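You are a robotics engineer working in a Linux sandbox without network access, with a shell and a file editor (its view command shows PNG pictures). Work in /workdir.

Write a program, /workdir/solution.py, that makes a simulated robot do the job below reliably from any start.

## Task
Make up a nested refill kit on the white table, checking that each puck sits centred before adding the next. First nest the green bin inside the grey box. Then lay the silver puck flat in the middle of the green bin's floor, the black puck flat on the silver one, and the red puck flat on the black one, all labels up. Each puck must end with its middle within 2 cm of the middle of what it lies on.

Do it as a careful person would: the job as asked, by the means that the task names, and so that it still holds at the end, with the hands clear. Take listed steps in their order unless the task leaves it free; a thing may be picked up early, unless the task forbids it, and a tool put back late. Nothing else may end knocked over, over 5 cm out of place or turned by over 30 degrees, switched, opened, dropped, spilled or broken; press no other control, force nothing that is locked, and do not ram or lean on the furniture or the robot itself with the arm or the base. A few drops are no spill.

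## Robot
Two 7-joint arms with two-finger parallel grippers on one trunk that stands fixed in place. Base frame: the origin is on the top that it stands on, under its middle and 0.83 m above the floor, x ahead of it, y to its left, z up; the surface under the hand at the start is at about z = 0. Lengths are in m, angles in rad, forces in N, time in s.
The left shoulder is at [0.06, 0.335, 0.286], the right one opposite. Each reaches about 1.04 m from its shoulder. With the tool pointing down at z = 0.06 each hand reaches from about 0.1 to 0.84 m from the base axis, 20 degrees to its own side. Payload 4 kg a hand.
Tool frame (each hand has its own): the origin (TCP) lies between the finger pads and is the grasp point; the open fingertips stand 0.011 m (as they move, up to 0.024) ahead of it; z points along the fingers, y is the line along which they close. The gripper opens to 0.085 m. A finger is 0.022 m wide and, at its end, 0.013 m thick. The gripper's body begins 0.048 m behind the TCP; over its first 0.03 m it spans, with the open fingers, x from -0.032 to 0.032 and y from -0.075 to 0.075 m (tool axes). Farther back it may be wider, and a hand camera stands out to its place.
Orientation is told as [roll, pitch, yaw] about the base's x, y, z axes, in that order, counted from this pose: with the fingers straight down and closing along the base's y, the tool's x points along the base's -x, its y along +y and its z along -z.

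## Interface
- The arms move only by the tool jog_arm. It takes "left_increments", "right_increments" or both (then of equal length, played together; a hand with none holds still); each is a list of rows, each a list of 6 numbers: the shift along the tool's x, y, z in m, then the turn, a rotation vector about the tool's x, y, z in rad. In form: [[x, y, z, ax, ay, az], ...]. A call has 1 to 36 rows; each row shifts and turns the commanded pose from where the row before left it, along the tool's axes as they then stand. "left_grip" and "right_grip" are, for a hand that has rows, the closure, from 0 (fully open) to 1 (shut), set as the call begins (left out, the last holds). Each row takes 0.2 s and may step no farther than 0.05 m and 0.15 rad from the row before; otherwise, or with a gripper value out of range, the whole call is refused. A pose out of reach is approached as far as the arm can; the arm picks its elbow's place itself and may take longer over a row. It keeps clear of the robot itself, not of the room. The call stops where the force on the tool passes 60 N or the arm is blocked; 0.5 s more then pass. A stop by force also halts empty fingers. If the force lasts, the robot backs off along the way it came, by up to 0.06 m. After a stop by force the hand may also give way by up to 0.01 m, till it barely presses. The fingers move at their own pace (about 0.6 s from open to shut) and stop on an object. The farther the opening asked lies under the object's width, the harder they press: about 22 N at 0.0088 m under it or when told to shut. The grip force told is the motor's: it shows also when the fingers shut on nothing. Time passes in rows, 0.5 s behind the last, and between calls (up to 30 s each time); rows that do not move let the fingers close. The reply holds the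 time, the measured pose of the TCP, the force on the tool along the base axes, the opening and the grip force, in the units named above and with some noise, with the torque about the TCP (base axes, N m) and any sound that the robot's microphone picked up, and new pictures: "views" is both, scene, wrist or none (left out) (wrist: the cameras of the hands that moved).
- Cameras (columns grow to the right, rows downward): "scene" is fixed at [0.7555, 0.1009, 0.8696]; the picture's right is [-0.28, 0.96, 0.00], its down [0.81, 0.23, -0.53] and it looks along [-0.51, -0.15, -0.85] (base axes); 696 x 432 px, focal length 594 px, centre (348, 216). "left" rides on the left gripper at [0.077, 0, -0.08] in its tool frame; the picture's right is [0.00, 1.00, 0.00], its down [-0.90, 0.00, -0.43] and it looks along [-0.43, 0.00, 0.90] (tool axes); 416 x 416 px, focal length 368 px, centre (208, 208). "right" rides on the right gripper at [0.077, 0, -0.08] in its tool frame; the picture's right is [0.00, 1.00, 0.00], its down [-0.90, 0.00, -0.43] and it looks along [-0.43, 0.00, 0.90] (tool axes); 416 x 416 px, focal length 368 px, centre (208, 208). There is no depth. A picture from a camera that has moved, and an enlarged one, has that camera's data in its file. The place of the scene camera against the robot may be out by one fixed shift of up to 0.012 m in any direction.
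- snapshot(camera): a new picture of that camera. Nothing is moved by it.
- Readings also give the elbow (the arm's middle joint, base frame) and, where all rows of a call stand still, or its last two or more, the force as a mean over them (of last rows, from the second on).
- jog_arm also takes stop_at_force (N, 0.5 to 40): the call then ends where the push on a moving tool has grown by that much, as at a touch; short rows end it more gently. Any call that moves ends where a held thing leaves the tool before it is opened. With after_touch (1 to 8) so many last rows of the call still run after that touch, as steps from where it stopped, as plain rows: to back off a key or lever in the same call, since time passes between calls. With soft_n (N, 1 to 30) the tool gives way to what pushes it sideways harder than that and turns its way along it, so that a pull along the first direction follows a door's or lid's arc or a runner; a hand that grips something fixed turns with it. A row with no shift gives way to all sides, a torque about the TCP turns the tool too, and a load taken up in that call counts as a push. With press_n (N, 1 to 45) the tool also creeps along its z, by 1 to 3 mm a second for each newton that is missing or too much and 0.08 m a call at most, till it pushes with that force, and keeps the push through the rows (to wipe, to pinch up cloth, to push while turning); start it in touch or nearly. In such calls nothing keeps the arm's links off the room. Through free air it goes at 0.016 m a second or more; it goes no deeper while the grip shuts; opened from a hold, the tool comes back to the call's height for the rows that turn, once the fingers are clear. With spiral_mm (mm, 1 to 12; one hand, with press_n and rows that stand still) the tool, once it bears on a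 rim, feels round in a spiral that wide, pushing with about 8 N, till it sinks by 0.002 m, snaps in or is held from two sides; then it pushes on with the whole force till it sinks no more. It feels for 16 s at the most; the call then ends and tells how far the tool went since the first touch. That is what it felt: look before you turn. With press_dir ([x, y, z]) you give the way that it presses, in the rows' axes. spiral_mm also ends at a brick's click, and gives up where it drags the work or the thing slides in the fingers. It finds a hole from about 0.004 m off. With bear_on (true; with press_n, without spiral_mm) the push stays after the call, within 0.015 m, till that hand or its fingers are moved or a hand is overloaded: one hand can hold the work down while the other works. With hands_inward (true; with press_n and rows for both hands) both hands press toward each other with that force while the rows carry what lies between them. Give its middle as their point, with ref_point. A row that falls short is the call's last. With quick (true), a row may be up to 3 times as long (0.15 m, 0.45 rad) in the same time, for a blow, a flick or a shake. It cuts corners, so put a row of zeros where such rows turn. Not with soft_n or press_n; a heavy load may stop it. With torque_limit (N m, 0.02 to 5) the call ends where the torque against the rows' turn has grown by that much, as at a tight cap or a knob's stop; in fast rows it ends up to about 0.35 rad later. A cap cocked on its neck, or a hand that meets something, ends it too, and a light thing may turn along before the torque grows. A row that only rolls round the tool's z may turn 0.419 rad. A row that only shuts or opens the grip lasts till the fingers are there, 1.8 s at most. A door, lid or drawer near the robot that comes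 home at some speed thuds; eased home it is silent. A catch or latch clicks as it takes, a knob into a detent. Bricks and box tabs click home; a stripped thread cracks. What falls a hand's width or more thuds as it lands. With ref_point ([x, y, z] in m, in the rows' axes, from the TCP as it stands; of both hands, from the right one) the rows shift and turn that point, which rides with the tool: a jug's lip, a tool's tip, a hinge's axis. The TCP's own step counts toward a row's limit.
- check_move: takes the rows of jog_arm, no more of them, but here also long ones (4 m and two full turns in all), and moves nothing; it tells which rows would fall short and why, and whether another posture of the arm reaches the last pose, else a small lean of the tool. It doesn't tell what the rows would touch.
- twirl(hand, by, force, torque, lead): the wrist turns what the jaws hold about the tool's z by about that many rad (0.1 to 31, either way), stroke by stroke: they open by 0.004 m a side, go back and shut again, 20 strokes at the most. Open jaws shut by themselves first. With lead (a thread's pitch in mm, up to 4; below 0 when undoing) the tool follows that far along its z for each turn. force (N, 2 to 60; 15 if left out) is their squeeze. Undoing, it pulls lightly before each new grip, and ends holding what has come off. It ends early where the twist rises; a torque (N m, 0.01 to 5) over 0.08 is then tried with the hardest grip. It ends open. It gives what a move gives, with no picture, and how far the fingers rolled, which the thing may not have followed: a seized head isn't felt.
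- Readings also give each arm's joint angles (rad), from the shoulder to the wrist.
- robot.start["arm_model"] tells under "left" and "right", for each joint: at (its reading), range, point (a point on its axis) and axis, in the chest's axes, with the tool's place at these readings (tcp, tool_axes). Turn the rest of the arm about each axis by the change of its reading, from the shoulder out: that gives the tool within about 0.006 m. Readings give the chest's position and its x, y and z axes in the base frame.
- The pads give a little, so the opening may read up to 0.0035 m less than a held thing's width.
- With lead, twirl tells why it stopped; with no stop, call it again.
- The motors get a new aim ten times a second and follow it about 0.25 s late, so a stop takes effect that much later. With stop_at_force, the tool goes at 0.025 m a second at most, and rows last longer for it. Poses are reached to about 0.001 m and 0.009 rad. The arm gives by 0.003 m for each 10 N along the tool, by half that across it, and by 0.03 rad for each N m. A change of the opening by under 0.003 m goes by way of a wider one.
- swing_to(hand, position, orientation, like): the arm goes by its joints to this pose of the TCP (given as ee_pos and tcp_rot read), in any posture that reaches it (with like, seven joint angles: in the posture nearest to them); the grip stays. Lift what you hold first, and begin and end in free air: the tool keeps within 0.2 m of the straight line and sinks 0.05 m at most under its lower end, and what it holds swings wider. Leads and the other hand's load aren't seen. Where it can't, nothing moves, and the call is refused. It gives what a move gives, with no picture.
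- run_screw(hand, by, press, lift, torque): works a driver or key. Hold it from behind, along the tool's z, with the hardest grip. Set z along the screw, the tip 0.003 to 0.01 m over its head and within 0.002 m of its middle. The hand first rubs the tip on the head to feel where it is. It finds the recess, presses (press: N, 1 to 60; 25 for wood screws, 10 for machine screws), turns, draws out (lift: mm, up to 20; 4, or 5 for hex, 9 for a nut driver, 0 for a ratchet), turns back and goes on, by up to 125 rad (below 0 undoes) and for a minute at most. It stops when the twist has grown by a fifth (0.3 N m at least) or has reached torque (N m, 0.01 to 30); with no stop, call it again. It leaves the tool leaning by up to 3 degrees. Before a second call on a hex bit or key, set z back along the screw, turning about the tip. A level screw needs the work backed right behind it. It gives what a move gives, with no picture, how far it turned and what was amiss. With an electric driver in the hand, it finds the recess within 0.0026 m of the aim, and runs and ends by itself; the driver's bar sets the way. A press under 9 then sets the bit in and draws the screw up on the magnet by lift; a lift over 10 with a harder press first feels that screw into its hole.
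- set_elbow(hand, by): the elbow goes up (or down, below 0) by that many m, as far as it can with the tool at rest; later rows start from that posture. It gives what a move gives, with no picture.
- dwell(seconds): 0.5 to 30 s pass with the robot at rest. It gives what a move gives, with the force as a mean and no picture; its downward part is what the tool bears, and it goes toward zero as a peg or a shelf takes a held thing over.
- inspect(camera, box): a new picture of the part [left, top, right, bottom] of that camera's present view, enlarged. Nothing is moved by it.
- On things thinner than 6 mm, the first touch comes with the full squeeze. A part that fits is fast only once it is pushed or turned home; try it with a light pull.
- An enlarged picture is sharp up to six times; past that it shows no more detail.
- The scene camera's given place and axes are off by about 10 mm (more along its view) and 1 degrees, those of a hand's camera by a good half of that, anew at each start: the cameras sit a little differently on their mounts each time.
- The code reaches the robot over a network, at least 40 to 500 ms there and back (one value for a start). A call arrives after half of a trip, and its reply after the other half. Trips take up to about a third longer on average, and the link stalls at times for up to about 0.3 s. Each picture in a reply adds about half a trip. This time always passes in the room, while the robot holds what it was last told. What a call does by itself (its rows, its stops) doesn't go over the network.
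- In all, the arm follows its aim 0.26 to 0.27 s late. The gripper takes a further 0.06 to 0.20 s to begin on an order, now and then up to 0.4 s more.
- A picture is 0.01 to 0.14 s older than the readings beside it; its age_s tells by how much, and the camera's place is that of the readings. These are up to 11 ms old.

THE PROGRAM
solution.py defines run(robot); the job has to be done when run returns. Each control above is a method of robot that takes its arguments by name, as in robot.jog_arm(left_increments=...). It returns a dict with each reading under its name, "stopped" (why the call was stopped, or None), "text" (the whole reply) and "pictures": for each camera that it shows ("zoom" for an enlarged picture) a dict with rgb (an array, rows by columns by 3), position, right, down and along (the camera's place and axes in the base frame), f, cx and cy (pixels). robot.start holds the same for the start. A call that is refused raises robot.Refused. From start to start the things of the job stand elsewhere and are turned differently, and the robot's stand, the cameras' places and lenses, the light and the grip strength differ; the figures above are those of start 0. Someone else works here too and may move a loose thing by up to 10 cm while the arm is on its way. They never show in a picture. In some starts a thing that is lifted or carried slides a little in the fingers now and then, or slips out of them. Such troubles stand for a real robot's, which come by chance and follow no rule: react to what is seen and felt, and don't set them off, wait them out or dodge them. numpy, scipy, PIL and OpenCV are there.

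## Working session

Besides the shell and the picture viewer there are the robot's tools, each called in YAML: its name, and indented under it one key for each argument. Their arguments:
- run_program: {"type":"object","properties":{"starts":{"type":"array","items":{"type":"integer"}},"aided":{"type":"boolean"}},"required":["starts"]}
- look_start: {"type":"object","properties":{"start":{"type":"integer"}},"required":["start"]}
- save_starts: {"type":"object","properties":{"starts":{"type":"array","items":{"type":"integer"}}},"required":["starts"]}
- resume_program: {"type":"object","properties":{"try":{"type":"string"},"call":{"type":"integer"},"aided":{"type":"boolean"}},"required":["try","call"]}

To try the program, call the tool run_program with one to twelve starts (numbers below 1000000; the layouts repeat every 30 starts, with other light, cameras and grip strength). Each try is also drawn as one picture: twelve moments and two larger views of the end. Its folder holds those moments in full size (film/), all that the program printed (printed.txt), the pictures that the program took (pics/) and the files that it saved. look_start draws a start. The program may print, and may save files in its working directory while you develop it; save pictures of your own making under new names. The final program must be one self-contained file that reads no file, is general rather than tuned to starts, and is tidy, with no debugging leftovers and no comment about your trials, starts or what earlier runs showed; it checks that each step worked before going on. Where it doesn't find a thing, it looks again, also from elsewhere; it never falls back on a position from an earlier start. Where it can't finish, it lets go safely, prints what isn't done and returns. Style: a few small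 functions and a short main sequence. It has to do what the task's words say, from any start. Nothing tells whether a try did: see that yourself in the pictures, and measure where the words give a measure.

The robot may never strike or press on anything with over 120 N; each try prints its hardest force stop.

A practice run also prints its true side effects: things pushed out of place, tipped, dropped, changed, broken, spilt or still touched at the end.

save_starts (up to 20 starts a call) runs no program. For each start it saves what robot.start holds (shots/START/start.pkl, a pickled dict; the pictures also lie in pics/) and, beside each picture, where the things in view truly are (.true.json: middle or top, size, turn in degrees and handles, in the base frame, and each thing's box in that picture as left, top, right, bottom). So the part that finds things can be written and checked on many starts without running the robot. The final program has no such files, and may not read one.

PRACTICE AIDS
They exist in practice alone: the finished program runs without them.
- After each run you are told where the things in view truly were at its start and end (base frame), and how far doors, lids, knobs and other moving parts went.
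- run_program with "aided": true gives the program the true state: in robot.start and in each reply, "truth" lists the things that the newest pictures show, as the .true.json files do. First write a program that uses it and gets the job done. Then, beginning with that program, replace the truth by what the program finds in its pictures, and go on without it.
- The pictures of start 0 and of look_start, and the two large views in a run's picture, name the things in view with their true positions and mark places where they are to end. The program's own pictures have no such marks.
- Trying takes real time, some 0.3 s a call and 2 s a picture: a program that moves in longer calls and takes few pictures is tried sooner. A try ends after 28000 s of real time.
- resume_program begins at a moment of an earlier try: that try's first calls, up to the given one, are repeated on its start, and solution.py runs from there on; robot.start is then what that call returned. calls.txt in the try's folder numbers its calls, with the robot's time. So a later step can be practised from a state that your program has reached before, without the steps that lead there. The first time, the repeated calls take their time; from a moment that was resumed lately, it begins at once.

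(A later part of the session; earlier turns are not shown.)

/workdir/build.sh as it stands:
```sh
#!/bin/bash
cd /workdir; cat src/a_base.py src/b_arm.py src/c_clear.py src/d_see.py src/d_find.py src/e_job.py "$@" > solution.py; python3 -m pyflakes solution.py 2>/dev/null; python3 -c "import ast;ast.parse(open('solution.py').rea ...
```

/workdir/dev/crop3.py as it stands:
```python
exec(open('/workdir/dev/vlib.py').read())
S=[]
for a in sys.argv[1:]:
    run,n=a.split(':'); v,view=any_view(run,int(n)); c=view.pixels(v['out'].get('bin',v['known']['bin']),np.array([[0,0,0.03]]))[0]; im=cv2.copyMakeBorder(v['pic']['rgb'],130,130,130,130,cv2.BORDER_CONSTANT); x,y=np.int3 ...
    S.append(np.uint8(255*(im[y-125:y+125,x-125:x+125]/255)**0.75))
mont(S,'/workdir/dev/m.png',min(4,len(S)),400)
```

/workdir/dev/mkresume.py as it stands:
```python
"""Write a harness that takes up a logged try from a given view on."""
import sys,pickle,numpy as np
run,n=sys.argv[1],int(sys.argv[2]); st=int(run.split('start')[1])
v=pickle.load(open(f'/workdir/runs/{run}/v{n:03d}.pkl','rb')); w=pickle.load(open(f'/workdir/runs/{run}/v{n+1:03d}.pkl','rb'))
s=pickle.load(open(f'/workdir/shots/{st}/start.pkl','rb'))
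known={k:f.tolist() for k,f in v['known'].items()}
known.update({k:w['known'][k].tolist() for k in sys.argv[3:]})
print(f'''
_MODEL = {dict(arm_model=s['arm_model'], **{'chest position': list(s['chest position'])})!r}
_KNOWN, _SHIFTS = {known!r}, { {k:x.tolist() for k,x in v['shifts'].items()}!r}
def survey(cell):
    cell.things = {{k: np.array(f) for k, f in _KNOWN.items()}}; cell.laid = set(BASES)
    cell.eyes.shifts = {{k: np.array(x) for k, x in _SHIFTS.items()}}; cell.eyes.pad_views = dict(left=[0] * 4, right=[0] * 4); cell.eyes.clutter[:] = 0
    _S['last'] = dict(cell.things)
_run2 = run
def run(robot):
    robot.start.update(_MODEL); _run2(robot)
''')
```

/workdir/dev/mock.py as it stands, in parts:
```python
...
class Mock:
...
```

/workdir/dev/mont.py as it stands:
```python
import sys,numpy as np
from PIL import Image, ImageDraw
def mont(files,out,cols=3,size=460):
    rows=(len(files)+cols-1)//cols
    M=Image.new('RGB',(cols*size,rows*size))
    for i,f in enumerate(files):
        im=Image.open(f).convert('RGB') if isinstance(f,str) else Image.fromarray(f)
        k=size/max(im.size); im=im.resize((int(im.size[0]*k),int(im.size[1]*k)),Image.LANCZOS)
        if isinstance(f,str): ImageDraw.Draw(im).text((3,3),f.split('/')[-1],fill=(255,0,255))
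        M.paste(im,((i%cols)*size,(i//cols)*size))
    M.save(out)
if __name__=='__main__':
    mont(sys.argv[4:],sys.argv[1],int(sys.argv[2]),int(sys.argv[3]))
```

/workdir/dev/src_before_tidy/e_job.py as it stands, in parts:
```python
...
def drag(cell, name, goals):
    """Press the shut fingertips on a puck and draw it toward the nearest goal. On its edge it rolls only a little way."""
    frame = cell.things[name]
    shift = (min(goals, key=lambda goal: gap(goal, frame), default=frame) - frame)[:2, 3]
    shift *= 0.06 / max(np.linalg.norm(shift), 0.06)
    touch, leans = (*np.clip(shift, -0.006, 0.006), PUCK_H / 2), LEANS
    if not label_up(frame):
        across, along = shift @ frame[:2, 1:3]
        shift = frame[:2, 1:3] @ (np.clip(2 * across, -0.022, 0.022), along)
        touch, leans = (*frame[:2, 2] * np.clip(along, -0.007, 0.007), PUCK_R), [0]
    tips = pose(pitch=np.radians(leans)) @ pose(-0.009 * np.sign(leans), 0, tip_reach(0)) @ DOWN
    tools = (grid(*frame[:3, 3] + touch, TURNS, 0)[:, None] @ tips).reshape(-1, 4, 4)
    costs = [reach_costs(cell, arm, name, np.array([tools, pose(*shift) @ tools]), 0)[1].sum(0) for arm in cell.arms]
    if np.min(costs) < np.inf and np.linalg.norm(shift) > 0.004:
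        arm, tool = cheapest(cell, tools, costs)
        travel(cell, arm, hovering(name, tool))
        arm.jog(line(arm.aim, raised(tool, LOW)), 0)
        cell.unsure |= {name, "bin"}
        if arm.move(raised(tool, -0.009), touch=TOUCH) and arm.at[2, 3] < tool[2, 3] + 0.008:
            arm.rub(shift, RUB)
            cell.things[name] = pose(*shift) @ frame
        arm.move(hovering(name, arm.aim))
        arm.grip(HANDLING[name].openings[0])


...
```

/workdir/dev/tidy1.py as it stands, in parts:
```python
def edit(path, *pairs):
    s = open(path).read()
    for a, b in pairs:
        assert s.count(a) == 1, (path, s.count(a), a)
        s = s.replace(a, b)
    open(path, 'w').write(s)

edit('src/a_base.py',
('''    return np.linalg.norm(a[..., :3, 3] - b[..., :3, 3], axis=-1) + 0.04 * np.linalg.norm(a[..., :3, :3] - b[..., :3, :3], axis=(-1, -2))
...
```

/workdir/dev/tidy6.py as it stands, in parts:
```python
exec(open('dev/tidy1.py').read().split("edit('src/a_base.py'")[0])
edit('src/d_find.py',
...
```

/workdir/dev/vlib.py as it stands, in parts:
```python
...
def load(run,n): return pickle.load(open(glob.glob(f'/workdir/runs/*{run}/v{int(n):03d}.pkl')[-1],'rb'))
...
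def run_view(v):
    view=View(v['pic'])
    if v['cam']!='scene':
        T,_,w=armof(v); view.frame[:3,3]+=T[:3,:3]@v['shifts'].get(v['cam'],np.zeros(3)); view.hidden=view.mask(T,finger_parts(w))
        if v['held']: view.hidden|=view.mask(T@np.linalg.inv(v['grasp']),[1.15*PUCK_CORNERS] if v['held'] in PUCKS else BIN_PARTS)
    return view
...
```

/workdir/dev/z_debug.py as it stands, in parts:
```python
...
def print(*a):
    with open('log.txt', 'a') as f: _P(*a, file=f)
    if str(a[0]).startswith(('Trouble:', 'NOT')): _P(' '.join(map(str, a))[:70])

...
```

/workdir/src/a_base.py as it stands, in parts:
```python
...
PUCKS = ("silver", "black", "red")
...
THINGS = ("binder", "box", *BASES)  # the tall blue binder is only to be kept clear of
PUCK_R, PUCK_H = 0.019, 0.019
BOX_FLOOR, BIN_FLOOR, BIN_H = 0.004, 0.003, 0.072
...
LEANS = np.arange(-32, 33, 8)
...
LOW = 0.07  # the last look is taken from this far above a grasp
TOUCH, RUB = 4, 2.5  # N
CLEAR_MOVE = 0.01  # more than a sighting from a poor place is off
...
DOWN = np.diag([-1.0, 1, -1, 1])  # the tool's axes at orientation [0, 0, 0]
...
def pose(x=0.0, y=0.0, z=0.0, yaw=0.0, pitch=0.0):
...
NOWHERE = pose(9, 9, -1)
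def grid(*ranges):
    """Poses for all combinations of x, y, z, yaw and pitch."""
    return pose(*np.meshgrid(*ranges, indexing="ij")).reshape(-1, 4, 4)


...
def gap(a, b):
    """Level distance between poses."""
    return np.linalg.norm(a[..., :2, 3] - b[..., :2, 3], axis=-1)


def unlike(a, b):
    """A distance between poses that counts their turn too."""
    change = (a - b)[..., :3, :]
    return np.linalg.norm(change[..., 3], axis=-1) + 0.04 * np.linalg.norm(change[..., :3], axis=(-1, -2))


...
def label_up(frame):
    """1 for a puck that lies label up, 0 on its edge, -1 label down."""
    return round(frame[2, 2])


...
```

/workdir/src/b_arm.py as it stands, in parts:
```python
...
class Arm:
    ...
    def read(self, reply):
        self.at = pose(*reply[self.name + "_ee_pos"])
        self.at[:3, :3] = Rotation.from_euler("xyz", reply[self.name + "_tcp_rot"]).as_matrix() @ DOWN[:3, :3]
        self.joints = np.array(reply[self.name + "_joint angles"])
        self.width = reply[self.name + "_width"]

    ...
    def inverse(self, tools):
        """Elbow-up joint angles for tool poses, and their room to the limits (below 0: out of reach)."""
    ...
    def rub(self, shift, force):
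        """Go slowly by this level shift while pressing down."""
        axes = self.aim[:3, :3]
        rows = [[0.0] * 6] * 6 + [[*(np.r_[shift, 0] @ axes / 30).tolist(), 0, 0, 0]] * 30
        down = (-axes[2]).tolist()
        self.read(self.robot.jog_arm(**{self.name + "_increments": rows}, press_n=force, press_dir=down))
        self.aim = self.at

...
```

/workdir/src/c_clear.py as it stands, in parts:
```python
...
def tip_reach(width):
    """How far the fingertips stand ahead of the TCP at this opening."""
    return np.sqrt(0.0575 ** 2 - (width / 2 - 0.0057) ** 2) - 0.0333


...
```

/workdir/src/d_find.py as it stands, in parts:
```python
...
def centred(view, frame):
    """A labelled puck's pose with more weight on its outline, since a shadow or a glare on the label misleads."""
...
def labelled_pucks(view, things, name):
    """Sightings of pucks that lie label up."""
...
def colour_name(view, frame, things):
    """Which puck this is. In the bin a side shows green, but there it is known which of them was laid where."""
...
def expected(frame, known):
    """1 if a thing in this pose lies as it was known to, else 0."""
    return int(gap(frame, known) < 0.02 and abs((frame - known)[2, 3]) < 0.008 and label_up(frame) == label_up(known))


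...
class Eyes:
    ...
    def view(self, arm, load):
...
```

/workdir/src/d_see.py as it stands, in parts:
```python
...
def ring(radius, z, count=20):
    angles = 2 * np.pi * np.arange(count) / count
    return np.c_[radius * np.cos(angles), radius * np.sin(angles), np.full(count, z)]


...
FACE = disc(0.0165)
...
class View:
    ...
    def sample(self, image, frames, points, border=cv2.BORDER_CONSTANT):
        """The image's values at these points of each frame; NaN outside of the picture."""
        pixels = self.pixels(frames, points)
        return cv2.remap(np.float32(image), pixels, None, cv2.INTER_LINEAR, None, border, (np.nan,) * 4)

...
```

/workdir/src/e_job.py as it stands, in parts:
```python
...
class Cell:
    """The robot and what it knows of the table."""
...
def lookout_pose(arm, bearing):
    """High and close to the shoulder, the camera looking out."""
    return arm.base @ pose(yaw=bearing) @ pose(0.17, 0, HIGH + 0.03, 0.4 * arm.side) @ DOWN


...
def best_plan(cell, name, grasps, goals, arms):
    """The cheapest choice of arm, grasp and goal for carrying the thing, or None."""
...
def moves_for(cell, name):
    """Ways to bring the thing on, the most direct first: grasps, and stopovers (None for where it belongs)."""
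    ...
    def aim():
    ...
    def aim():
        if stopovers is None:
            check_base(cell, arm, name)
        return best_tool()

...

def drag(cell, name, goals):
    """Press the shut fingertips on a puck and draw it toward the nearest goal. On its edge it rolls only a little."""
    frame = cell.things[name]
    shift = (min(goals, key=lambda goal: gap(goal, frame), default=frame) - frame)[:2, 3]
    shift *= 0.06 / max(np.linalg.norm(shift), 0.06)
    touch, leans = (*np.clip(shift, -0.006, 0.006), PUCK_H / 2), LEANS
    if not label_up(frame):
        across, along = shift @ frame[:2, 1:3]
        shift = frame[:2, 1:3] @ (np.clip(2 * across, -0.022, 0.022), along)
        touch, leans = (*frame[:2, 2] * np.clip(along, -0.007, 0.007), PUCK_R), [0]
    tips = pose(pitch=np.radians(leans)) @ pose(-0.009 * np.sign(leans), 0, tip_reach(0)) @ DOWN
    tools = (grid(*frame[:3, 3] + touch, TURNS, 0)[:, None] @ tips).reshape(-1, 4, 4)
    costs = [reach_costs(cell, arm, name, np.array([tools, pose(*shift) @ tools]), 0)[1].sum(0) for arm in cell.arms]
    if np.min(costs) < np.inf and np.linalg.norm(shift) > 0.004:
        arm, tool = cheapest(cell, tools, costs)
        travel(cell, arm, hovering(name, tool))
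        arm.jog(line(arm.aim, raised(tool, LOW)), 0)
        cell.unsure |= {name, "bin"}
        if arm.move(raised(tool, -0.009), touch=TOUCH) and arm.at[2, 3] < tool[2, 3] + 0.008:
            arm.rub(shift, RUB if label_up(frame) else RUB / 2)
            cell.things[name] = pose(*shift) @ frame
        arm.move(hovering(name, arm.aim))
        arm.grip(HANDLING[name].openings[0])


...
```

```bash
cd /workdir && sed -n '/dropped/,$p' runs/020_start174/log.txt | grep -v "bin m\|box m\|sits\|NOT" | cut -c1-130 | head -20; grep -E "v3[3-6] " runs/017_start136/log.txt; python3 dev/crop3.py 020_start174:14 020_start174:15 020_start174:17 017_start136:35; python3 dev/mkresume.py 020_start170 34 silver > dev/z_res170.py; ./build.sh dev/z_debug.py dev/z_res170.py
```

```text
Trouble: dropped silver [ 0.032 -0.001]
  v14 z0.33 silver m1.0 at [0.24  0.474 0.064] up0 err [ 6.  7. 48.] tilt 0 BAD
plan silver left cost 3.5 w 0.052 pitch -8 to [0.362 0.61  0.037] t=134.8 call 49
  v15 z0.22 silver m0.0
Trouble: the silver is not where it was
  v16 z0.33 silver m0.0
  v17 z0.30 silver m1.0 at [0.233 0.467 0.016] up1 err [-1. -0.  0.] tilt 0
drag silver up1 in bin [ 0.031 -0.008  0.012] call 57
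  rub [-0.041  0.007] went [-0.042  0.007  0.   ]
Trouble: the silver was out of the fingers' reach
  v19 z0.33 silver m2.5 at [0.201 0.472 0.016] up1 err [-0. -1.  0.] tilt 0
plan silver left cost 13.7 w 0.046 pitch -24 to [0.19  0.484 0.036] t=190.2 call 71
  v20 z0.19 silver m2.4 at [0.201 0.474 0.016] up1 err [-0.  1.  0.] tilt 0
Trouble: the silver cannot be taken as planned
drag silver up1 in bin [ 0.001 -0.003  0.012] call 76
  rub [-0.01   0.003] went [-0.01   0.002  0.   ]
Trouble: the silver was out of the fingers' reach
  v22 z0.33 silver m2.5 at [0.193 0.473 0.016] up1 err [-0. -2.  0.] tilt 0
plan silver left cost 12.6 w 0.046 pitch -16 to [0.192 0.48  0.035] t=230.1 call 88
  v23 z0.21 silver m2.2 at [0.193 0.475 0.017] up1 err [0. 0. 0.] tilt 0
  v33 z0.19 bin m4.1 at [0.145 0.144 0.004] up1 err [ 1. -0.  0.] tilt 0
  v33 z0.19 silver m1.3 at [0.148 0.161 0.016] up1 err [ 6. 10.  0.] tilt 0 BAD
  v34 z0.17 bin m3.6 at [0.144 0.143 0.004] up1 err [ 0. -1.  0.] tilt 0
  v35 z0.19 black m1.6 at [0.157 0.158 0.036] up1 err [7. 1. 0.] tilt 0
  v36 z0.19 red m2.8 at [ 0.176 -0.279  0.01 ] up1 err [-0.  1.  0.] tilt 0
 1474  8937 73114 solution.py
```

View /workdir/dev/m.png

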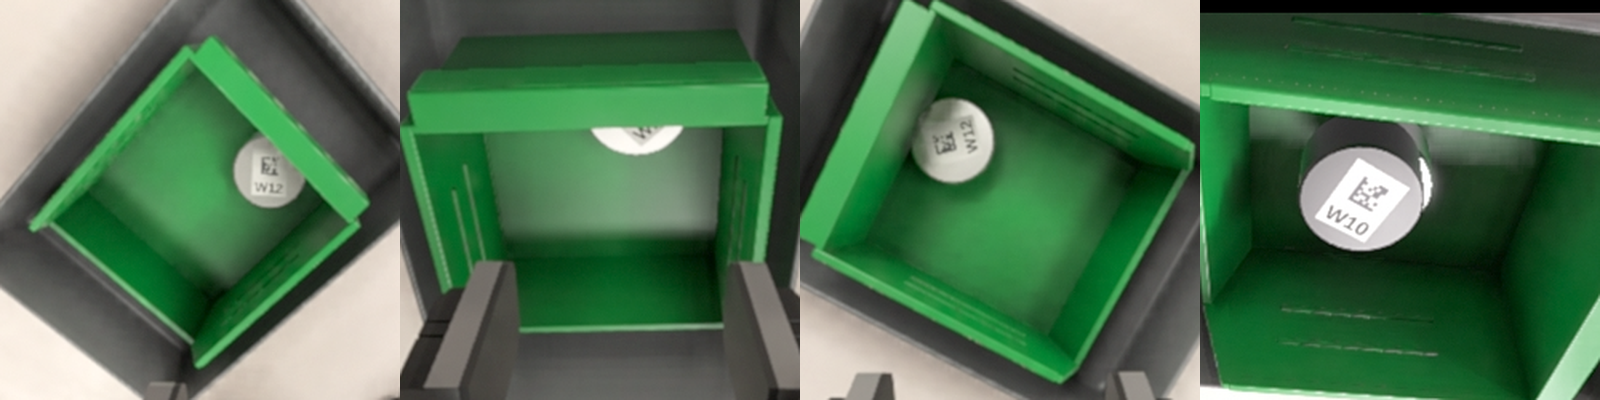

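```bash
cd /workdir && cat > dev/t48.py <<'EOF'
exec(open('/workdir/dev/vlib.py').read())
for run,n,k in (('017_start136',35,'black'),('020_start174',17,'silver')):
    v=load(run,n); view=run_view(v); th={q:v['known'].get(q,NOWHERE) for q in THINGS}; kept=[]
    print(run,{q:np.round(th[q][:3,3],3) for q in PUCKS},'truth',np.round(v['out'][k][:3,3],3))
    for f,m in sorted(labelled_pucks(view,th,k),key=lambda s:-s.merit):
        if m<0.2 or any(unlike(pose(*f[:3,3]),pose(*g[:3,3]))<0.004 for g in kept): continue
        kept.append(f); top=np.median(view.sample(view.rgb,f[None],ring(0.016,PUCK_H/2),cv2.BORDER_REPLICATE)[0],0); white=view.sample(view.paper,f[None],FACE).max()
        print('  ',np.round(f[:3,3],3),'m%.2f'%m,colour_name(view,f,th),'tone %.2f'%(top.mean()/white),[expected(f,th[q]) for q in PUCKS],'centred',np.round(centred(view,f)[:3,3],3))
EOF
python3 dev/t48.py
```

```text
017_start136 {'silver': array([0.148, 0.158, 0.016]), 'black': array([0.148, 0.158, 0.036]), 'red': array([ 0.172, -0.282,  0.01 ])} truth [0.15  0.157 0.036]
   [0.149 0.158 0.036] m1.50 silver tone 0.74 [0, 1, 0] centred [0.15  0.158 0.036]
   [0.153 0.153 0.036] m0.95 silver tone 0.67 [0, 1, 0] centred [0.149 0.157 0.036]
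   [0.157 0.158 0.036] m0.85 black tone 0.54 [0, 1, 0] centred [0.149 0.157 0.036]
   [0.143 0.221 0.014] m0.78 silver tone 0.52 [0, 0, 0] centred [0.147 0.222 0.014]
   [0.136 0.157 0.016] m0.65 silver tone 0.77 [1, 0, 0] centred [0.138 0.151 0.016]
   [0.128 0.159 0.016] m0.63 silver tone 0.66 [0, 0, 0] centred [0.139 0.15  0.016]
   [0.128 0.15  0.016] m0.56 silver tone 0.75 [0, 0, 0] centred [0.139 0.151 0.016]
   [0.142 0.154 0.016] m0.54 silver tone 0.68 [1, 0, 0] centred [0.139 0.15  0.016]
   [0.146 0.149 0.036] m0.53 silver tone 0.69 [0, 1, 0] centred [0.15  0.158 0.036]
   [0.032 0.044 0.01 ] m0.47 black tone 0.32 [0, 0, 0] centred [0.032 0.043 0.01 ]
   [0.138 0.146 0.016] m0.45 silver tone 0.73 [1, 0, 0] centred [0.139 0.15  0.016]
   [0.143 0.158 0.036] m0.42 black tone 0.53 [0, 1, 0] centred [0.149 0.157 0.036]
   [0.146 0.164 0.036] m0.40 silver tone 0.60 [0, 1, 0] centred [0.15  0.158 0.036]
   [0.154 0.148 0.036] m0.40 black tone 0.30 [0, 1, 0] centred [0.15  0.158 0.036]
   [0.147 0.159 0.016] m0.39 silver tone 0.64 [1, 0, 0] centred [0.139 0.15  0.016]
   [0.154 0.165 0.036] m0.39 black tone 0.42 [0, 1, 0] centred [0.15  0.158 0.036]
   [0.041 0.044 0.01 ] m0.33 black tone 0.25 [0, 0, 0] centred [0.033 0.044 0.01 ]
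   [0.136 0.165 0.016] m0.32 silver tone 0.67 [1, 0, 0] centred [0.139 0.155 0.016]
   [0.129 0.165 0.016] m0.30 silver tone 0.56 [0, 0, 0] centred [0.139 0.15  0.016]
   [0.157 0.221 0.014] m0.26 silver tone 0.60 [0, 0, 0] centred [0.143 0.218 0.014]
   [0.047 0.045 0.01 ] m0.26 black tone 0.27 [0, 0, 0] centred [0.032 0.043 0.01 ]
   [0.023 0.251 0.01 ] m0.23 black tone 0.50 [0, 0, 0] centred [0.034 0.253 0.01 ]
   [0.054 0.045 0.01 ] m0.20 black tone 0.29 [0, 0, 0] centred [0.041 0.044 0.01 ]
020_start174 {'silver': array([0.24 , 0.474, 0.064]), 'black': array([0.182, 0.283, 0.01 ]), 'red': array([0.28 , 0.171, 0.01 ])} truth [0.234 0.467 0.016]
   [0.225 0.472 0.016] m0.92 silver tone 0.46 [0, 0, 0] centred [0.233 0.466 0.016]
   [0.229 0.474 0.016] m0.76 black tone 0.31 [0, 0, 0] centred [0.233 0.467 0.016]
   [0.228 0.462 0.016] m0.60 black tone 0.37 [0, 0, 0] centred [0.233 0.467 0.016]
   [0.233 0.471 0.016] m0.53 black tone 0.35 [0, 0, 0] centred [0.233 0.467 0.016]
   [0.084 0.377 0.01 ] m0.26 silver tone nan [0, 0, 0] centred [0.075 0.375 0.01 ]
```

resume_program:
  try: "020_start170"
  call: 129
  aided: true

```text
start 170: the program ran to its end; ended at 556 s after 73 calls; force stops 0; side effects: red puck was dropped, not set down; red puck doesn't lie flat; picture: runs/023_start170/film.png
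truly, at the start (base frame, m): parts bin middle [0.193, 0.276, 0.036], turned 75.0 degrees; spare box top [0.382, 0.07, 0.004], turned -93.0 degrees; puck middle [0.351, -0.126, 0.01], turned 112.0 degrees; first green parts bin top [0.192, 0.275, 0.003], turned 75.0 degrees; puck middle [0.182, -0.164, 0.01], turned -86.0 degrees; puck middle [0.289, -0.474, 0.01], turned -146.0 degrees; cross screwdriver middle [0.51, -0.205, 0.015], turned -84.0 degrees; parts box middle [0.382, 0.07, 0.03], turned -93.0 degrees; hex key set middle [0.55, -0.5, 0.014], turned -100.0 degrees; ring binder middle [0.55, 0.4, 0.159], turned -90.0 degrees; clipboard middle [0.61, 0.145, 0.009], turned 0.0 degrees
truly, at the end (base frame, m): parts bin middle [0.376, 0.078, 0.04], turned -5.0 degrees; spare box top [0.382, 0.07, 0.004], turned -93.0 degrees; puck middle [0.201, 0.071, 0.01], turned -175.0 degrees; first green parts bin top [0.375, 0.078, 0.007], turned -5.0 degrees; puck middle [0.403, -0.109, 0.01], turned -76.0 degrees
Trouble: the red was out of the fingers' reach
Trouble: the red was out of the fingers' reach
Trouble: the red was out of the fingers' reach
Trouble: the red was out of the fingers' reach
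Trouble: the red was out of the fingers' reach
Trouble: the red was out of the fingers' reach
NOT DONE: the bin does not sit on the box.
NOT DONE: the silver does not sit on the bin.
NOT DONE: the black does not sit on the silver.
NOT DONE: the red does not sit on the black.
```

```bash
cd /workdir && grep -v "box m\|NOT\|Trouble" runs/023_start170/log.txt | cut -c1-130 | head -40; python3 dev/crop3.py 023_start170:2 023_start170:4 023_start170:6 023_start170:10
```

```text
  v0 z0.34 bin m3.5 at [0.377 0.075 0.004] up1 err [-2.  1.  0.] tilt 0
drag red up0 in bin [ 0.029 -0.034  0.022] call 2
  rub [-0.017  0.034] went [-0.018  0.033 -0.006]
  v1 z0.34 bin m3.7 at [0.373 0.084 0.004] up1 err [-3.  2.  0.] tilt 0
  v2 z0.34 red m1.0 at [0.39  0.054 0.026] up0 err [-3.  1.  0.] tilt 90
drag red up0 in bin [ 0.019 -0.029  0.022] call 15
  rub [-0.02  0.03] went [-0.021  0.03  -0.013]
  v3 z0.34 bin m3.8 at [0.372 0.083 0.004] up1 err [-3.  1.  0.] tilt 0
  v4 z0.34 red m1.0 at [0.389 0.055 0.026] up0 err [-4.  2. -0.] tilt 90
drag red up0 in bin [ 0.019 -0.027  0.022] call 27
  rub [-0.02   0.029] went [-0.021  0.03  -0.014]
  v5 z0.34 bin m3.7 at [0.372 0.084 0.004] up1 err [-3.  2.  0.] tilt 0
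  v6 z0.34 red m1.0 at [0.39  0.055 0.026] up0 err [-3.  2.  0.] tilt 90
drag red up0 in bin [ 0.019 -0.028  0.022] call 39
  rub [-0.021  0.029] went [-0.021  0.03  -0.014]
  v7 z0.34 bin m3.8 at [0.372 0.083 0.004] up1 err [-3.  1.  0.] tilt 0
  v8 z0.34 red m1.0 at [0.389 0.055 0.026] up0 err [-4.  2.  0.] tilt 90
drag red up0 in bin [ 0.019 -0.026  0.022] call 51
  rub [-0.02   0.028] went [-0.021  0.027 -0.018]
  v9 z0.34 bin m3.7 at [0.372 0.08  0.004] up1 err [-4.  2.  0.] tilt 0
  v10 z0.34 red m1.0 at [0.389 0.051 0.026] up0 err [-3.  2.  1.] tilt 90
drag red up0 in bin [ 0.019 -0.028  0.022] call 63
  rub [-0.02   0.029] went [-0.021  0.031 -0.014]
T 556.1
```

View /workdir/dev/m.png

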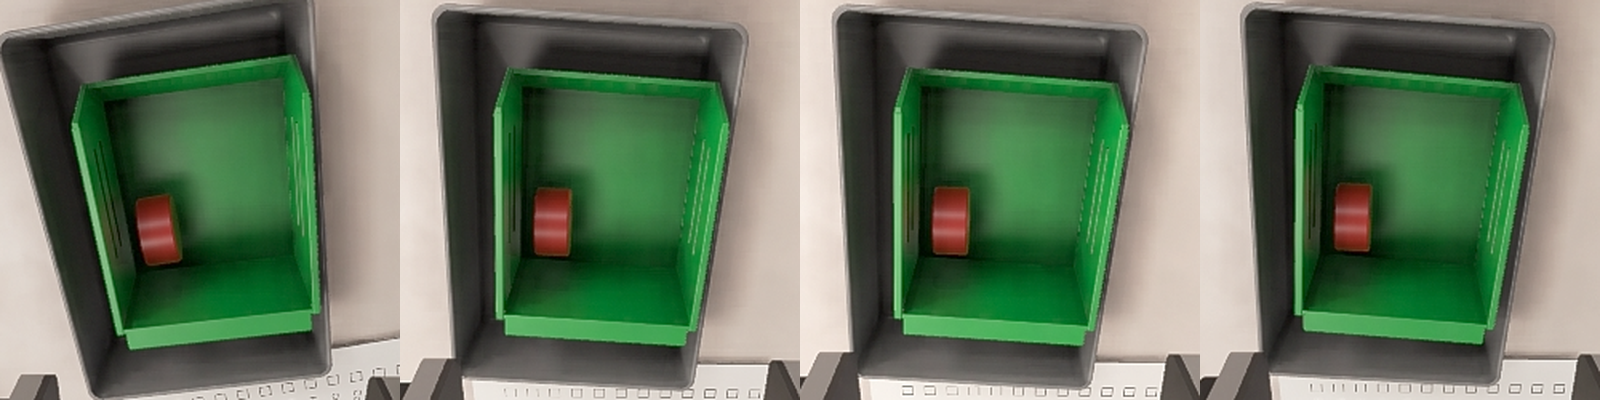

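```bash
cd /workdir && cat > dev/tidy7.py <<'EOF'
exec(open('dev/tidy1.py').read().split("edit('src/a_base.py'")[0])
s=open('src/e_job.py').read()
a,b=s.index('def drag('),s.index('    tools = (grid(*frame[:3, 3] + touch')
s=s[:a]+'''def stroke(frame, goal):
    """The level shift of fingertips that draw a puck toward the goal, and where from its middle they touch it."""
    shift = (goal - frame)[:2, 3]
    shift *= 0.06 / max(np.linalg.norm(shift), 0.06)
    across, along = shift @ frame[:2, 1:3]
    if label_up(frame):
        return shift, (*np.clip(shift, -0.006, 0.006), PUCK_H / 2)
    if abs(along) > 0.012:  # on its edge, it slides or tips over
        return along * frame[:2, 2], (*0.005 * np.sign(along) * frame[:2, 2], PUCK_R)
    shift = np.clip(2 * across, -0.022, 0.022) * frame[:2, 1]  # or it rolls, half as far as the fingers go
    return shift, (*-shift / 4, PUCK_R)


def drag(cell, name, goals):
    """Press the shut fingertips on a puck and draw it toward the nearest goal."""
    frame = cell.things[name]
    shift, touch = stroke(frame, min(goals, key=lambda goal: gap(goal, frame), default=frame))
    leans, force = (LEANS, RUB) if label_up(frame) else ([0], RUB / 2)
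    tips = pose(pitch=np.radians(leans)) @ pose(-0.009 * np.sign(leans), 0, tip_reach(0)) @ DOWN
'''+s[b:]
s=s.replace("arm.rub(shift, RUB if label_up(frame) else RUB / 2)","arm.rub(shift, force)")
open('src/e_job.py','w').write(s)
EOF
python3 dev/tidy7.py; ./build.sh dev/z_debug.py dev/z_res170.py
```

```text
 1482  8990 73427 solution.py
```

resume_program:
  try: "020_start170"
  call: 129
  aided: true

```text
start 170: the program ran to its end; ended at 553 s after 73 calls; force stops 0; side effects: red puck was dropped, not set down; red puck doesn't lie flat; picture: runs/024_start170/film.png
truly, at the start (base frame, m): parts bin middle [0.193, 0.276, 0.036], turned 75.0 degrees; spare box top [0.382, 0.07, 0.004], turned -93.0 degrees; puck middle [0.351, -0.126, 0.01], turned 112.0 degrees; first green parts bin top [0.192, 0.275, 0.003], turned 75.0 degrees; puck middle [0.182, -0.164, 0.01], turned -86.0 degrees; puck middle [0.289, -0.474, 0.01], turned -146.0 degrees; cross screwdriver middle [0.51, -0.205, 0.015], turned -84.0 degrees; parts box middle [0.382, 0.07, 0.03], turned -93.0 degrees; hex key set middle [0.55, -0.5, 0.014], turned -100.0 degrees; ring binder middle [0.55, 0.4, 0.159], turned -90.0 degrees; clipboard middle [0.61, 0.145, 0.009], turned 0.0 degrees
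truly, at the end (base frame, m): puck middle [0.201, 0.071, 0.01], turned -175.0 degrees; puck middle [0.403, -0.109, 0.01], turned -76.0 degrees
Trouble: the red was out of the fingers' reach
Trouble: the red was out of the fingers' reach
Trouble: the red was out of the fingers' reach
Trouble: the red was out of the fingers' reach
Trouble: the red was out of the fingers' reach
Trouble: the red was out of the fingers' reach
NOT DONE: the bin does not sit on the box.
NOT DONE: the silver does not sit on the bin.
NOT DONE: the black does not sit on the silver.
NOT DONE: the red does not sit on the black.
```

```bash
cd /workdir && grep -v "box m\|bin m\|NOT\|Trouble" $(ls -d runs/*_start170 | tail -1)/log.txt | cut -c1-130 | head -40
```

```text
drag red up0 in bin [ 0.029 -0.033  0.022] call 2
  rub [0.004 0.029] went [ 0.003  0.03  -0.   ]
  v2 z0.34 red m1.0 at [0.395 0.078 0.026] up0 err [-4.  2.  1.] tilt 90
drag red up0 in bin [ 0.019 -0.026  0.022] call 15
  rub [-0.001  0.027] went [ 0.     0.027 -0.013]
  v4 z0.34 red m1.0 at [0.397 0.078 0.026] up0 err [-2.  1.  1.] tilt 90
drag red up0 in bin [ 0.02  -0.026  0.022] call 27
  rub [-0.     0.026] went [ 0.     0.027 -0.013]
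  v6 z0.34 red m1.0 at [0.397 0.079 0.026] up0 err [-3.  1.  1.] tilt 90
drag red up0 in bin [ 0.02  -0.025  0.022] call 39
  rub [-0.001  0.026] went [-0.     0.027 -0.012]
  v8 z0.34 red m1.0 at [0.397 0.08  0.026] up0 err [-3.  1.  0.] tilt 90
drag red up0 in bin [ 0.02  -0.025  0.022] call 51
  rub [0.    0.025] went [ 0.     0.024 -0.013]
  v10 z0.34 red m1.0 at [0.398 0.08  0.026] up0 err [-2.  1.  0.] tilt 90
drag red up0 in bin [ 0.02  -0.026  0.022] call 63
  rub [-0.001  0.026] went [ 0.     0.027 -0.014]
T 553.1
```

```bash
cd /workdir && cat > dev/tidy8.py <<'EOF'
exec(open('dev/tidy1.py').read().split("edit('src/a_base.py'")[0])
edit('src/e_job.py',
('''    if abs(along) > 0.012:  # on its edge, it slides or tips over
        return along * frame[:2, 2], (*0.005 * np.sign(along) * frame[:2, 2], PUCK_R)
''','''    if abs(along) > 0.012:  # on its edge, it tips over when drawn by its near rim
        return along * frame[:2, 2], (*0.012 * np.sign(along) * frame[:2, 2], PUCK_R)
'''),
('''    leans, force = (LEANS, RUB) if label_up(frame) else ([0], RUB / 2)
''','''    leans = LEANS if label_up(frame) else [0]
'''),
("arm.rub(shift, force)","arm.rub(shift, RUB)"))
edit('src/a_base.py',("TOUCH, RUB = 4, 2.5","TOUCH, RUB = 4, 2.2"))
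EOF
python3 dev/tidy8.py; ./build.sh dev/z_debug.py dev/z_res170.py
```

```text
 1482  8989 73417 solution.py
```

resume_program:
  try: "020_start170"
  call: 129
  aided: true

```text
start 170: the program ran to its end; ended at 569 s after 80 calls; force stops 0; side effects: red puck was dropped, not set down; red puck doesn't lie flat; picture: runs/025_start170/film.png
truly, at the start (base frame, m): parts bin middle [0.193, 0.276, 0.036], turned 75.0 degrees; spare box top [0.382, 0.07, 0.004], turned -93.0 degrees; puck middle [0.351, -0.126, 0.01], turned 112.0 degrees; first green parts bin top [0.192, 0.275, 0.003], turned 75.0 degrees; puck middle [0.182, -0.164, 0.01], turned -86.0 degrees; puck middle [0.289, -0.474, 0.01], turned -146.0 degrees; cross screwdriver middle [0.51, -0.205, 0.015], turned -84.0 degrees; parts box middle [0.382, 0.07, 0.03], turned -93.0 degrees; hex key set middle [0.55, -0.5, 0.014], turned -100.0 degrees; ring binder middle [0.55, 0.4, 0.159], turned -90.0 degrees; clipboard middle [0.61, 0.145, 0.009], turned 0.0 degrees
truly, at the end (base frame, m): parts bin middle [0.383, 0.102, 0.04], turned 1.0 degrees; spare box top [0.385, 0.091, 0.004], turned -89.0 degrees; puck middle [0.201, 0.071, 0.01], turned -175.0 degrees; first green parts bin top [0.383, 0.102, 0.007], turned 1.0 degrees; puck middle [0.403, -0.109, 0.01], turned -76.0 degrees; puck middle [0.411, 0.07, 0.026], turned -176.0 degrees
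Trouble: the red was out of the fingers' reach
Trouble: the red was out of the fingers' reach
Trouble: the red was out of the fingers' reach
Trouble: the red was out of the fingers' reach
Trouble: the red was out of the fingers' reach
Trouble: the red was out of the fingers' reach
NOT DONE: the bin does not sit on the box.
NOT DONE: the silver does not sit on the bin.
NOT DONE: the black does not sit on the silver.
NOT DONE: the red does not sit on the black.
```

```bash
cd /workdir && grep -v "box m\|bin m\|NOT\|Trouble" $(ls -d runs/*_start170 | tail -1)/log.txt | cut -c1-130 | head -30
```

```text
drag red up0 in bin [ 0.029 -0.034  0.022] call 2
  rub [0.004 0.029] went [ 0.003  0.03  -0.   ]
  v2 z0.34 red m1.7 at [0.405 0.06  0.026] up0 err [1. 2. 0.] tilt 90
drag red up0 in bin [ 0.025 -0.023  0.022] call 14
  rub [0.001 0.023] went [-0.     0.024 -0.013]
  v5 z0.31 red m0.0
  v6 z0.50 red m1.0 at [0.409 0.049 0.026] up0 err [ 4. -6.  0.] tilt 90
  v7 z0.32 red m1.7 at [0.405 0.058 0.026] up0 err [0. 3. 0.] tilt 90
drag red up0 in bin [0.02  0.018 0.022] call 34
  rub [-0.    0.03] went [ 0.     0.029 -0.025]
  v9 z0.33 red m1.0 at [0.406 0.061 0.026] up0 err [-1.  3.  0.] tilt 90
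drag red up0 in bin [ 0.027 -0.03   0.022] call 46
  rub [0.001 0.03 ] went [-0.     0.029 -0.024]
  v11 z0.32 red m1.0 at [0.408 0.065 0.026] up0 err [-0.  3.  0.] tilt 90
drag red up0 in bin [ 0.027 -0.03   0.022] call 58
  rub [-0.002  0.032] went [ 0.     0.033 -0.02 ]
  v13 z0.32 red m1.0 at [0.41  0.069 0.026] up0 err [-1.  3.  0.] tilt 90
drag red up0 in bin [ 0.028 -0.031  0.022] call 70
  rub [-0.002  0.033] went [-0.003  0.033 -0.026]
T 569.0
```

```bash
cd /workdir && cat > dev/t49.py <<'EOF'
import sys; sys.argv=sys.argv[:1]; __name__='x'
exec(open('/workdir/dev/mock.py').read())
for n,run,k in((170,'020_start170',34),(173,'020_start173',33)):
    m=Mock(n); cell=Cell(m); cell.eyes.clutter[:]=0
    v=pickle.load(open(f'/workdir/runs/{run}/v{k+1:03d}.pkl','rb')); cell.things=dict(v['known'])
    for a in cell.arms: a.aim=lookout_pose(a,a.rest); a.joints=a.inverse(a.aim[None])[0][0]
    for x,y in((0.01,0.032),(0,0.032),(-0.009,0.032),(-0.009,-0.032),(-0.009,0.038)):
        cell.things['red']=cell.things['bin']@pose(x,y,BIN_FLOOR+PUCK_R,np.pi/2,np.pi/2)
        print(n,x,y,[(lambda p:p and round(p.cost,1))(best_plan(cell,'red',g,s,cell.arms)) for g,s in moves_for(cell,'red')])
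EOF
export OMP_NUM_THREADS=1 OPENBLAS_NUM_THREADS=1; timeout 500 python3 dev/t49.py
```

```text
170 0.01 0.032 [None, None, None]
170 0 0.032 [None, None, None]
170 -0.009 0.032 [None, None, np.float64(4.0)]
170 -0.009 -0.032 [None, None, np.float64(3.8)]
170 -0.009 0.038 [None, None, np.float64(6.5)]
173 0.01 0.032 [None, None, None]
173 0 0.032 [None, None, None]
173 -0.009 0.032 [None, None, np.float64(4.1)]
173 -0.009 -0.032 [None, None, np.float64(3.8)]
173 -0.009 0.038 [None, None, np.float64(6.6)]
```

```bash
cd /workdir && cat > dev/tidy9.py <<'EOF'
exec(open('dev/tidy1.py').read().split("edit('src/a_base.py'")[0])
edit('src/e_job.py',
('''    if abs(along) > 0.012:  # on its edge, it tips over when drawn by its near rim
        return along * frame[:2, 2], (*0.012 * np.sign(along) * frame[:2, 2], PUCK_R)
    shift = np.clip(2 * across, -0.022, 0.022) * frame[:2, 1]  # or it rolls, half as far as the fingers go
    return shift, (*-shift / 4, PUCK_R)
''','''    if abs(across) > min(abs(along), 0.006):  # on its edge it rolls, half as far as the fingers go
        shift = np.clip(2 * across, -0.026, 0.026) * frame[:2, 1]
        return shift, (*-shift / 4, PUCK_R)
    return along * frame[:2, 2], (*np.clip(along, -0.006, 0.006) * frame[:2, 2], PUCK_R)
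'''))
edit('src/a_base.py',("TOUCH, RUB = 4, 2.2","TOUCH, RUB = 4, 2.5"))
EOF
python3 dev/tidy9.py; ./build.sh dev/z_debug.py dev/z_res170.py
```

```text
 1482  8979 73399 solution.py
```

resume_program:
  try: "020_start170"
  call: 129
  aided: true

```text
start 170: the program ran to its end; ended at 693 s after 128 calls; force stops 0; side effects: none; picture: runs/026_start170/film.png
truly, at the start (base frame, m): parts bin middle [0.193, 0.276, 0.036], turned 75.0 degrees; spare box top [0.382, 0.07, 0.004], turned -93.0 degrees; puck middle [0.351, -0.126, 0.01], turned 112.0 degrees; first green parts bin top [0.192, 0.275, 0.003], turned 75.0 degrees; puck middle [0.182, -0.164, 0.01], turned -86.0 degrees; puck middle [0.289, -0.474, 0.01], turned -146.0 degrees; cross screwdriver middle [0.51, -0.205, 0.015], turned -84.0 degrees; parts box middle [0.382, 0.07, 0.03], turned -93.0 degrees; hex key set middle [0.55, -0.5, 0.014], turned -100.0 degrees; ring binder middle [0.55, 0.4, 0.159], turned -90.0 degrees; clipboard middle [0.61, 0.145, 0.009], turned 0.0 degrees
truly, at the end (base frame, m): parts bin middle [0.363, 0.079, 0.04], turned -7.0 degrees; spare box top [0.382, 0.07, 0.004], turned -93.0 degrees; puck middle [0.355, 0.081, 0.017], turned 128.0 degrees; puck middle [0.355, 0.08, 0.036], turned -83.0 degrees; puck middle [0.353, 0.083, 0.054], turned -49.0 degrees
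Trouble: the red was out of the fingers' reach
Trouble: the red was out of the fingers' reach
Trouble: the red was out of the fingers' reach
Trouble: the red was out of the fingers' reach
```

```bash
cd /workdir && grep -v "box m\|bin m\|NOT\|Trouble" $(ls -d runs/*_start170 | tail -1)/log.txt | cut -c1-130 | head -30
```

```text
drag red up0 in bin [ 0.029 -0.034  0.022] call 2
  v1 z0.34 red m1.7 at [0.395 0.048 0.026] up0 err [-1.  3.  0.] tilt 90
drag red up0 in bin [ 0.021 -0.026  0.022] call 5
  rub [-0.026  0.001] went [-0.027 -0.001 -0.   ]
  v3 z0.34 red m1.0 at [0.373 0.046 0.026] up0 err [-4.  3.  0.] tilt 90
drag red up0 in bin [ 0.018 -0.028  0.022] call 18
  rub [-0.026  0.003] went [-0.027  0.003 -0.004]
  v5 z0.34 red m1.7 at [0.36  0.05  0.026] up0 err [-3.  2.  0.] tilt 90
drag red up0 in bin [ 0.004 -0.029  0.022] call 30
  rub [-0.024  0.002] went [-0.024  0.002  0.001]
  v7 z0.34 red m1.7 at [0.345 0.054 0.026] up0 err [-3.  1.  0.] tilt 90
plan red left cost 7.4 w 0.046 pitch 8 to [ 0.302 -0.13   0.037] t=462.2 call 44
  v8 z0.23 red m1.7 at [0.346 0.053 0.026] up0 err [-2.  0.  0.] tilt 90
  v9 z0.20 red m1.7 at [0.346 0.053 0.026] up0 err [-2.  0.  0.] tilt 90
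release red [ 0. -0.  1.] 0.0371
  v10 z0.23 red m1.7 at [ 0.219 -0.089  0.019] up0 err [-1.  1.  0.] tilt 90
plan silver right cost 5.9 w 0.066 pitch -0 to [0.35  0.082 0.033] t=512.9 call 61
  v11 z0.24 silver m2.4 at [0.199 0.072 0.009] up1 err [-2.  1. -0.] tilt 0
  v12 z0.19 silver m2.3 at [0.2   0.072 0.01 ] up1 err [-1.  1.  0.] tilt 0
release silver [ 2.  1. -2.] 0.0373
  v15 z0.24 silver m2.3 at [0.355 0.082 0.017] up1 err [0. 1. 0.] tilt 0
plan black right cost 5.7 w 0.066 pitch -8 to [0.354 0.084 0.053] t=548.4 call 77
  v16 z0.22 black m2.7 at [ 0.403 -0.108  0.01 ] up1 err [-0.  1.  0.] tilt 0
  v17 z0.17 black m2.7 at [ 0.402 -0.108  0.01 ] up1 err [-1.  1.  0.] tilt 0
  v18 z0.23 silver m2.5 at [0.354 0.082 0.017] up1 err [-1.  1.  0.] tilt 0
release black [-2. -1. -0.] 0.0378
  v20 z0.23 black m2.7 at [0.355 0.081 0.036] up1 err [-0.  1.  0.] tilt 0
plan red left cost 4.0 w 0.066 pitch 50 to [ 0.132 -0.168  0.028] t=596.5 call 95
  v21 z0.26 red m1.7 at [ 0.219 -0.092  0.019] up0 err [-1. -2.  0.] tilt 90
  v22 z0.21 red m1.7 at [ 0.219 -0.091  0.019] up0 err [-1. -1.  0.] tilt 90
```

```bash
cd /workdir && ./build.sh && awk 'length>120{print FILENAME":"FNR": "$0}' solution.py; grep -n -i "truth\|open(\|debug\|pickle\|start [0-9]\|trial" solution.py; sed -n '/^def stroke/,$p' solution.py; python3 - <<'EOF'
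import ast,re
s=open('/workdir/solution.py').read(); t=ast.parse(s)
names=[n.name for n in ast.walk(t) if isinstance(n,(ast.FunctionDef,ast.ClassDef))]+[x.id for n in t.body if isinstance(n,ast.Assign) for tg in n.targets for x in ast.walk(tg) if isinstance(x,ast.Name)]
print('unused',[n for n in names if len(re.findall(r'\b'+n+r'\b',s))<2])
print('long',[(n.name,n.end_lineno-n.lineno+1) for n in ast.walk(t) if isinstance(n,ast.FunctionDef) and n.end_lineno-n.lineno>22])
EOF
```

```text
 1396  8130 65692 solution.py
def stroke(frame, goal):
    """The level shift of fingertips that draw a puck toward the goal, and where from its middle they touch it."""
    shift = (goal - frame)[:2, 3]
    shift *= 0.06 / max(np.linalg.norm(shift), 0.06)
    across, along = shift @ frame[:2, 1:3]
    if label_up(frame):
        return shift, (*np.clip(shift, -0.006, 0.006), PUCK_H / 2)
    if abs(across) > min(abs(along), 0.006):  # on its edge it rolls, half as far as the fingers go
        shift = np.clip(2 * across, -0.026, 0.026) * frame[:2, 1]
        return shift, (*-shift / 4, PUCK_R)
    return along * frame[:2, 2], (*np.clip(along, -0.006, 0.006) * frame[:2, 2], PUCK_R)


def drag(cell, name, goals):
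    """Press the shut fingertips on a puck and draw it toward the nearest goal."""
    frame = cell.things[name]
    shift, touch = stroke(frame, min(goals, key=lambda goal: gap(goal, frame), default=frame))
    leans = LEANS if label_up(frame) else [0]
    tips = pose(pitch=np.radians(leans)) @ pose(-0.009 * np.sign(leans), 0, tip_reach(0)) @ DOWN
    tools = (grid(*frame[:3, 3] + touch, TURNS, 0)[:, None] @ tips).reshape(-1, 4, 4)
    costs = [reach_costs(cell, arm, name, np.array([tools, pose(*shift) @ tools]), 0)[1].sum(0) for arm in cell.arms]
    if np.min(costs) < np.inf and np.linalg.norm(shift) > 0.004:
        arm, tool = cheapest(cell, tools, costs)
        travel(cell, arm, hovering(name, tool))
        arm.jog(line(arm.aim, raised(tool, LOW)), 0)
        cell.unsure |= {name, "bin"}
        if arm.move(raised(tool, -0.009), touch=TOUCH) and arm.at[2, 3] < tool[2, 3] + 0.008:
            arm.rub(shift, RUB)
            cell.things[name] = pose(*shift) @ frame
        arm.move(hovering(name, arm.aim))
        arm.grip(HANDLING[name].openings[0])


def unpack(cell, name):
    """If this is a puck in the box, lay aside another thing from there, the bin last. Tells whether that was done."""
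    if name not in in_box(cell, PUCKS):
        return False
    others = [puck for puck in in_box(cell, PUCKS) if puck != name]
    if not others and not in_bin(cell, name):
        others = in_box(cell, ["bin"])
    return any(transfer(cell, other, aside=True) for other in others)


def make_room(cell, name):
    """Drag a puck that no hand can take into the open; in the bin, one to the stack's place, others to corners."""
    if not in_bin(cell, name):
        drag(cell, name, [cell.things["box"]] if in_box(cell, [name]) else free_spots(cell, name))
        return
    spot = goals_of(cell, "silver")[0]
    corners = cell.things["bin"] @ grid((-0.03, 0.032), (-0.027, 0.027), 0, 0, 0)
    first, *others = sorted(in_box(cell, PUCKS) or [name], key=lambda puck: max(gap(cell.things[puck], spot), 0.02))
    for puck in others:
        if gap(cell.things[puck], cell.things[first]) > PUCK_R:
            drag(cell, puck, corners)
    drag(cell, first, [spot])


def put_back(cell):
    """Lower the load where it was taken, or where it is if that way is barred, and let go."""
    arm, name, _, origin = cell.load
    if not attempt(travel, cell, arm, hovering(name, origin)):
        attempt(travel, cell, arm, hovering(name, origin))
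    tool = raised(arm.aim, (origin - arm.aim)[2, 3])
    arm.move(raised(tool, -0.06), touch=TOUCH)
    release(cell, tool)


def free_hands(cell):
    """After trouble: put back what is still held, and raise the open hands."""
    cell.robot.dwell(seconds=1.0)
    if cell.load:
        arm, name, _, origin = cell.load
        arm.grip(0)
        if holding(cell):
            put_back(cell)
        else:
            cell.load = None
            cell.things[name] = pose(*(arm.at - origin)[:2, 3]) @ cell.things[name]  # it fell under the hand
            arm.grip(HANDLING[name].release)
    for arm in cell.arms:
        if arm.aim[2, 3] < HANDLING["bin"].hover:
            arm.move(hovering("bin", arm.aim))


# ---------------------------------------------------------------- the job

def find_again(cell, name):
    if not (search(cell, name) or unpack(cell, name)):
        raise cell.doubt(name, "cannot be found")


def bring_on(cell, name, aside=False):
    if not (transfer(cell, name, aside) or unpack(cell, name)):
        if name in PUCKS:
            make_room(cell, name)
        raise cell.doubt(name, "was out of the fingers' reach")


def next_step(cell):
    """Bring the first thing that does not sit one step on; a puck that lies in the box too early is laid aside."""
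    name = undone(cell)[0]
    strays = in_box(cell, [puck for puck in PUCKS if puck in undone(cell)])
    missing = [needed for needed in (BASES[name], name, *strays) if needed in cell.unsure]
    if missing:
        find_again(cell, missing[0])
    elif set(strays) - {name}:
        bring_on(cell, strays[0], aside=True)
    else:
        bring_on(cell, name)


def report(cell):
    for name, base in BASES.items():
        if name in undone(cell):
            print(f"NOT DONE: the {name} does not sit on the {base}.")
        else:
            off = gap(cell.things[name], cell.things[base])
            print(f"The {name} sits on the {base}, {1000 * off:.0f} mm off its middle.")


def run(robot):
    cell = Cell(robot)
    fine = any(attempt(survey, cell) for _ in range(3))
    cell.unsure = {name for name in BASES if cell.things[name] is NOWHERE} | {"box"}  # the box needs a close look
    for _ in range(MOST_STEPS):
        if undone(cell) and max(cell.troubles.values(), default=0) < PATIENCE:
            fine = attempt(next_step if fine else free_hands, cell)
    if not fine:
        attempt(free_hands, cell)
    attempt(withdraw, cell)
    report(cell)
unused ['run']
long [('outlined_pucks', 36), ('pick', 28)]
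```

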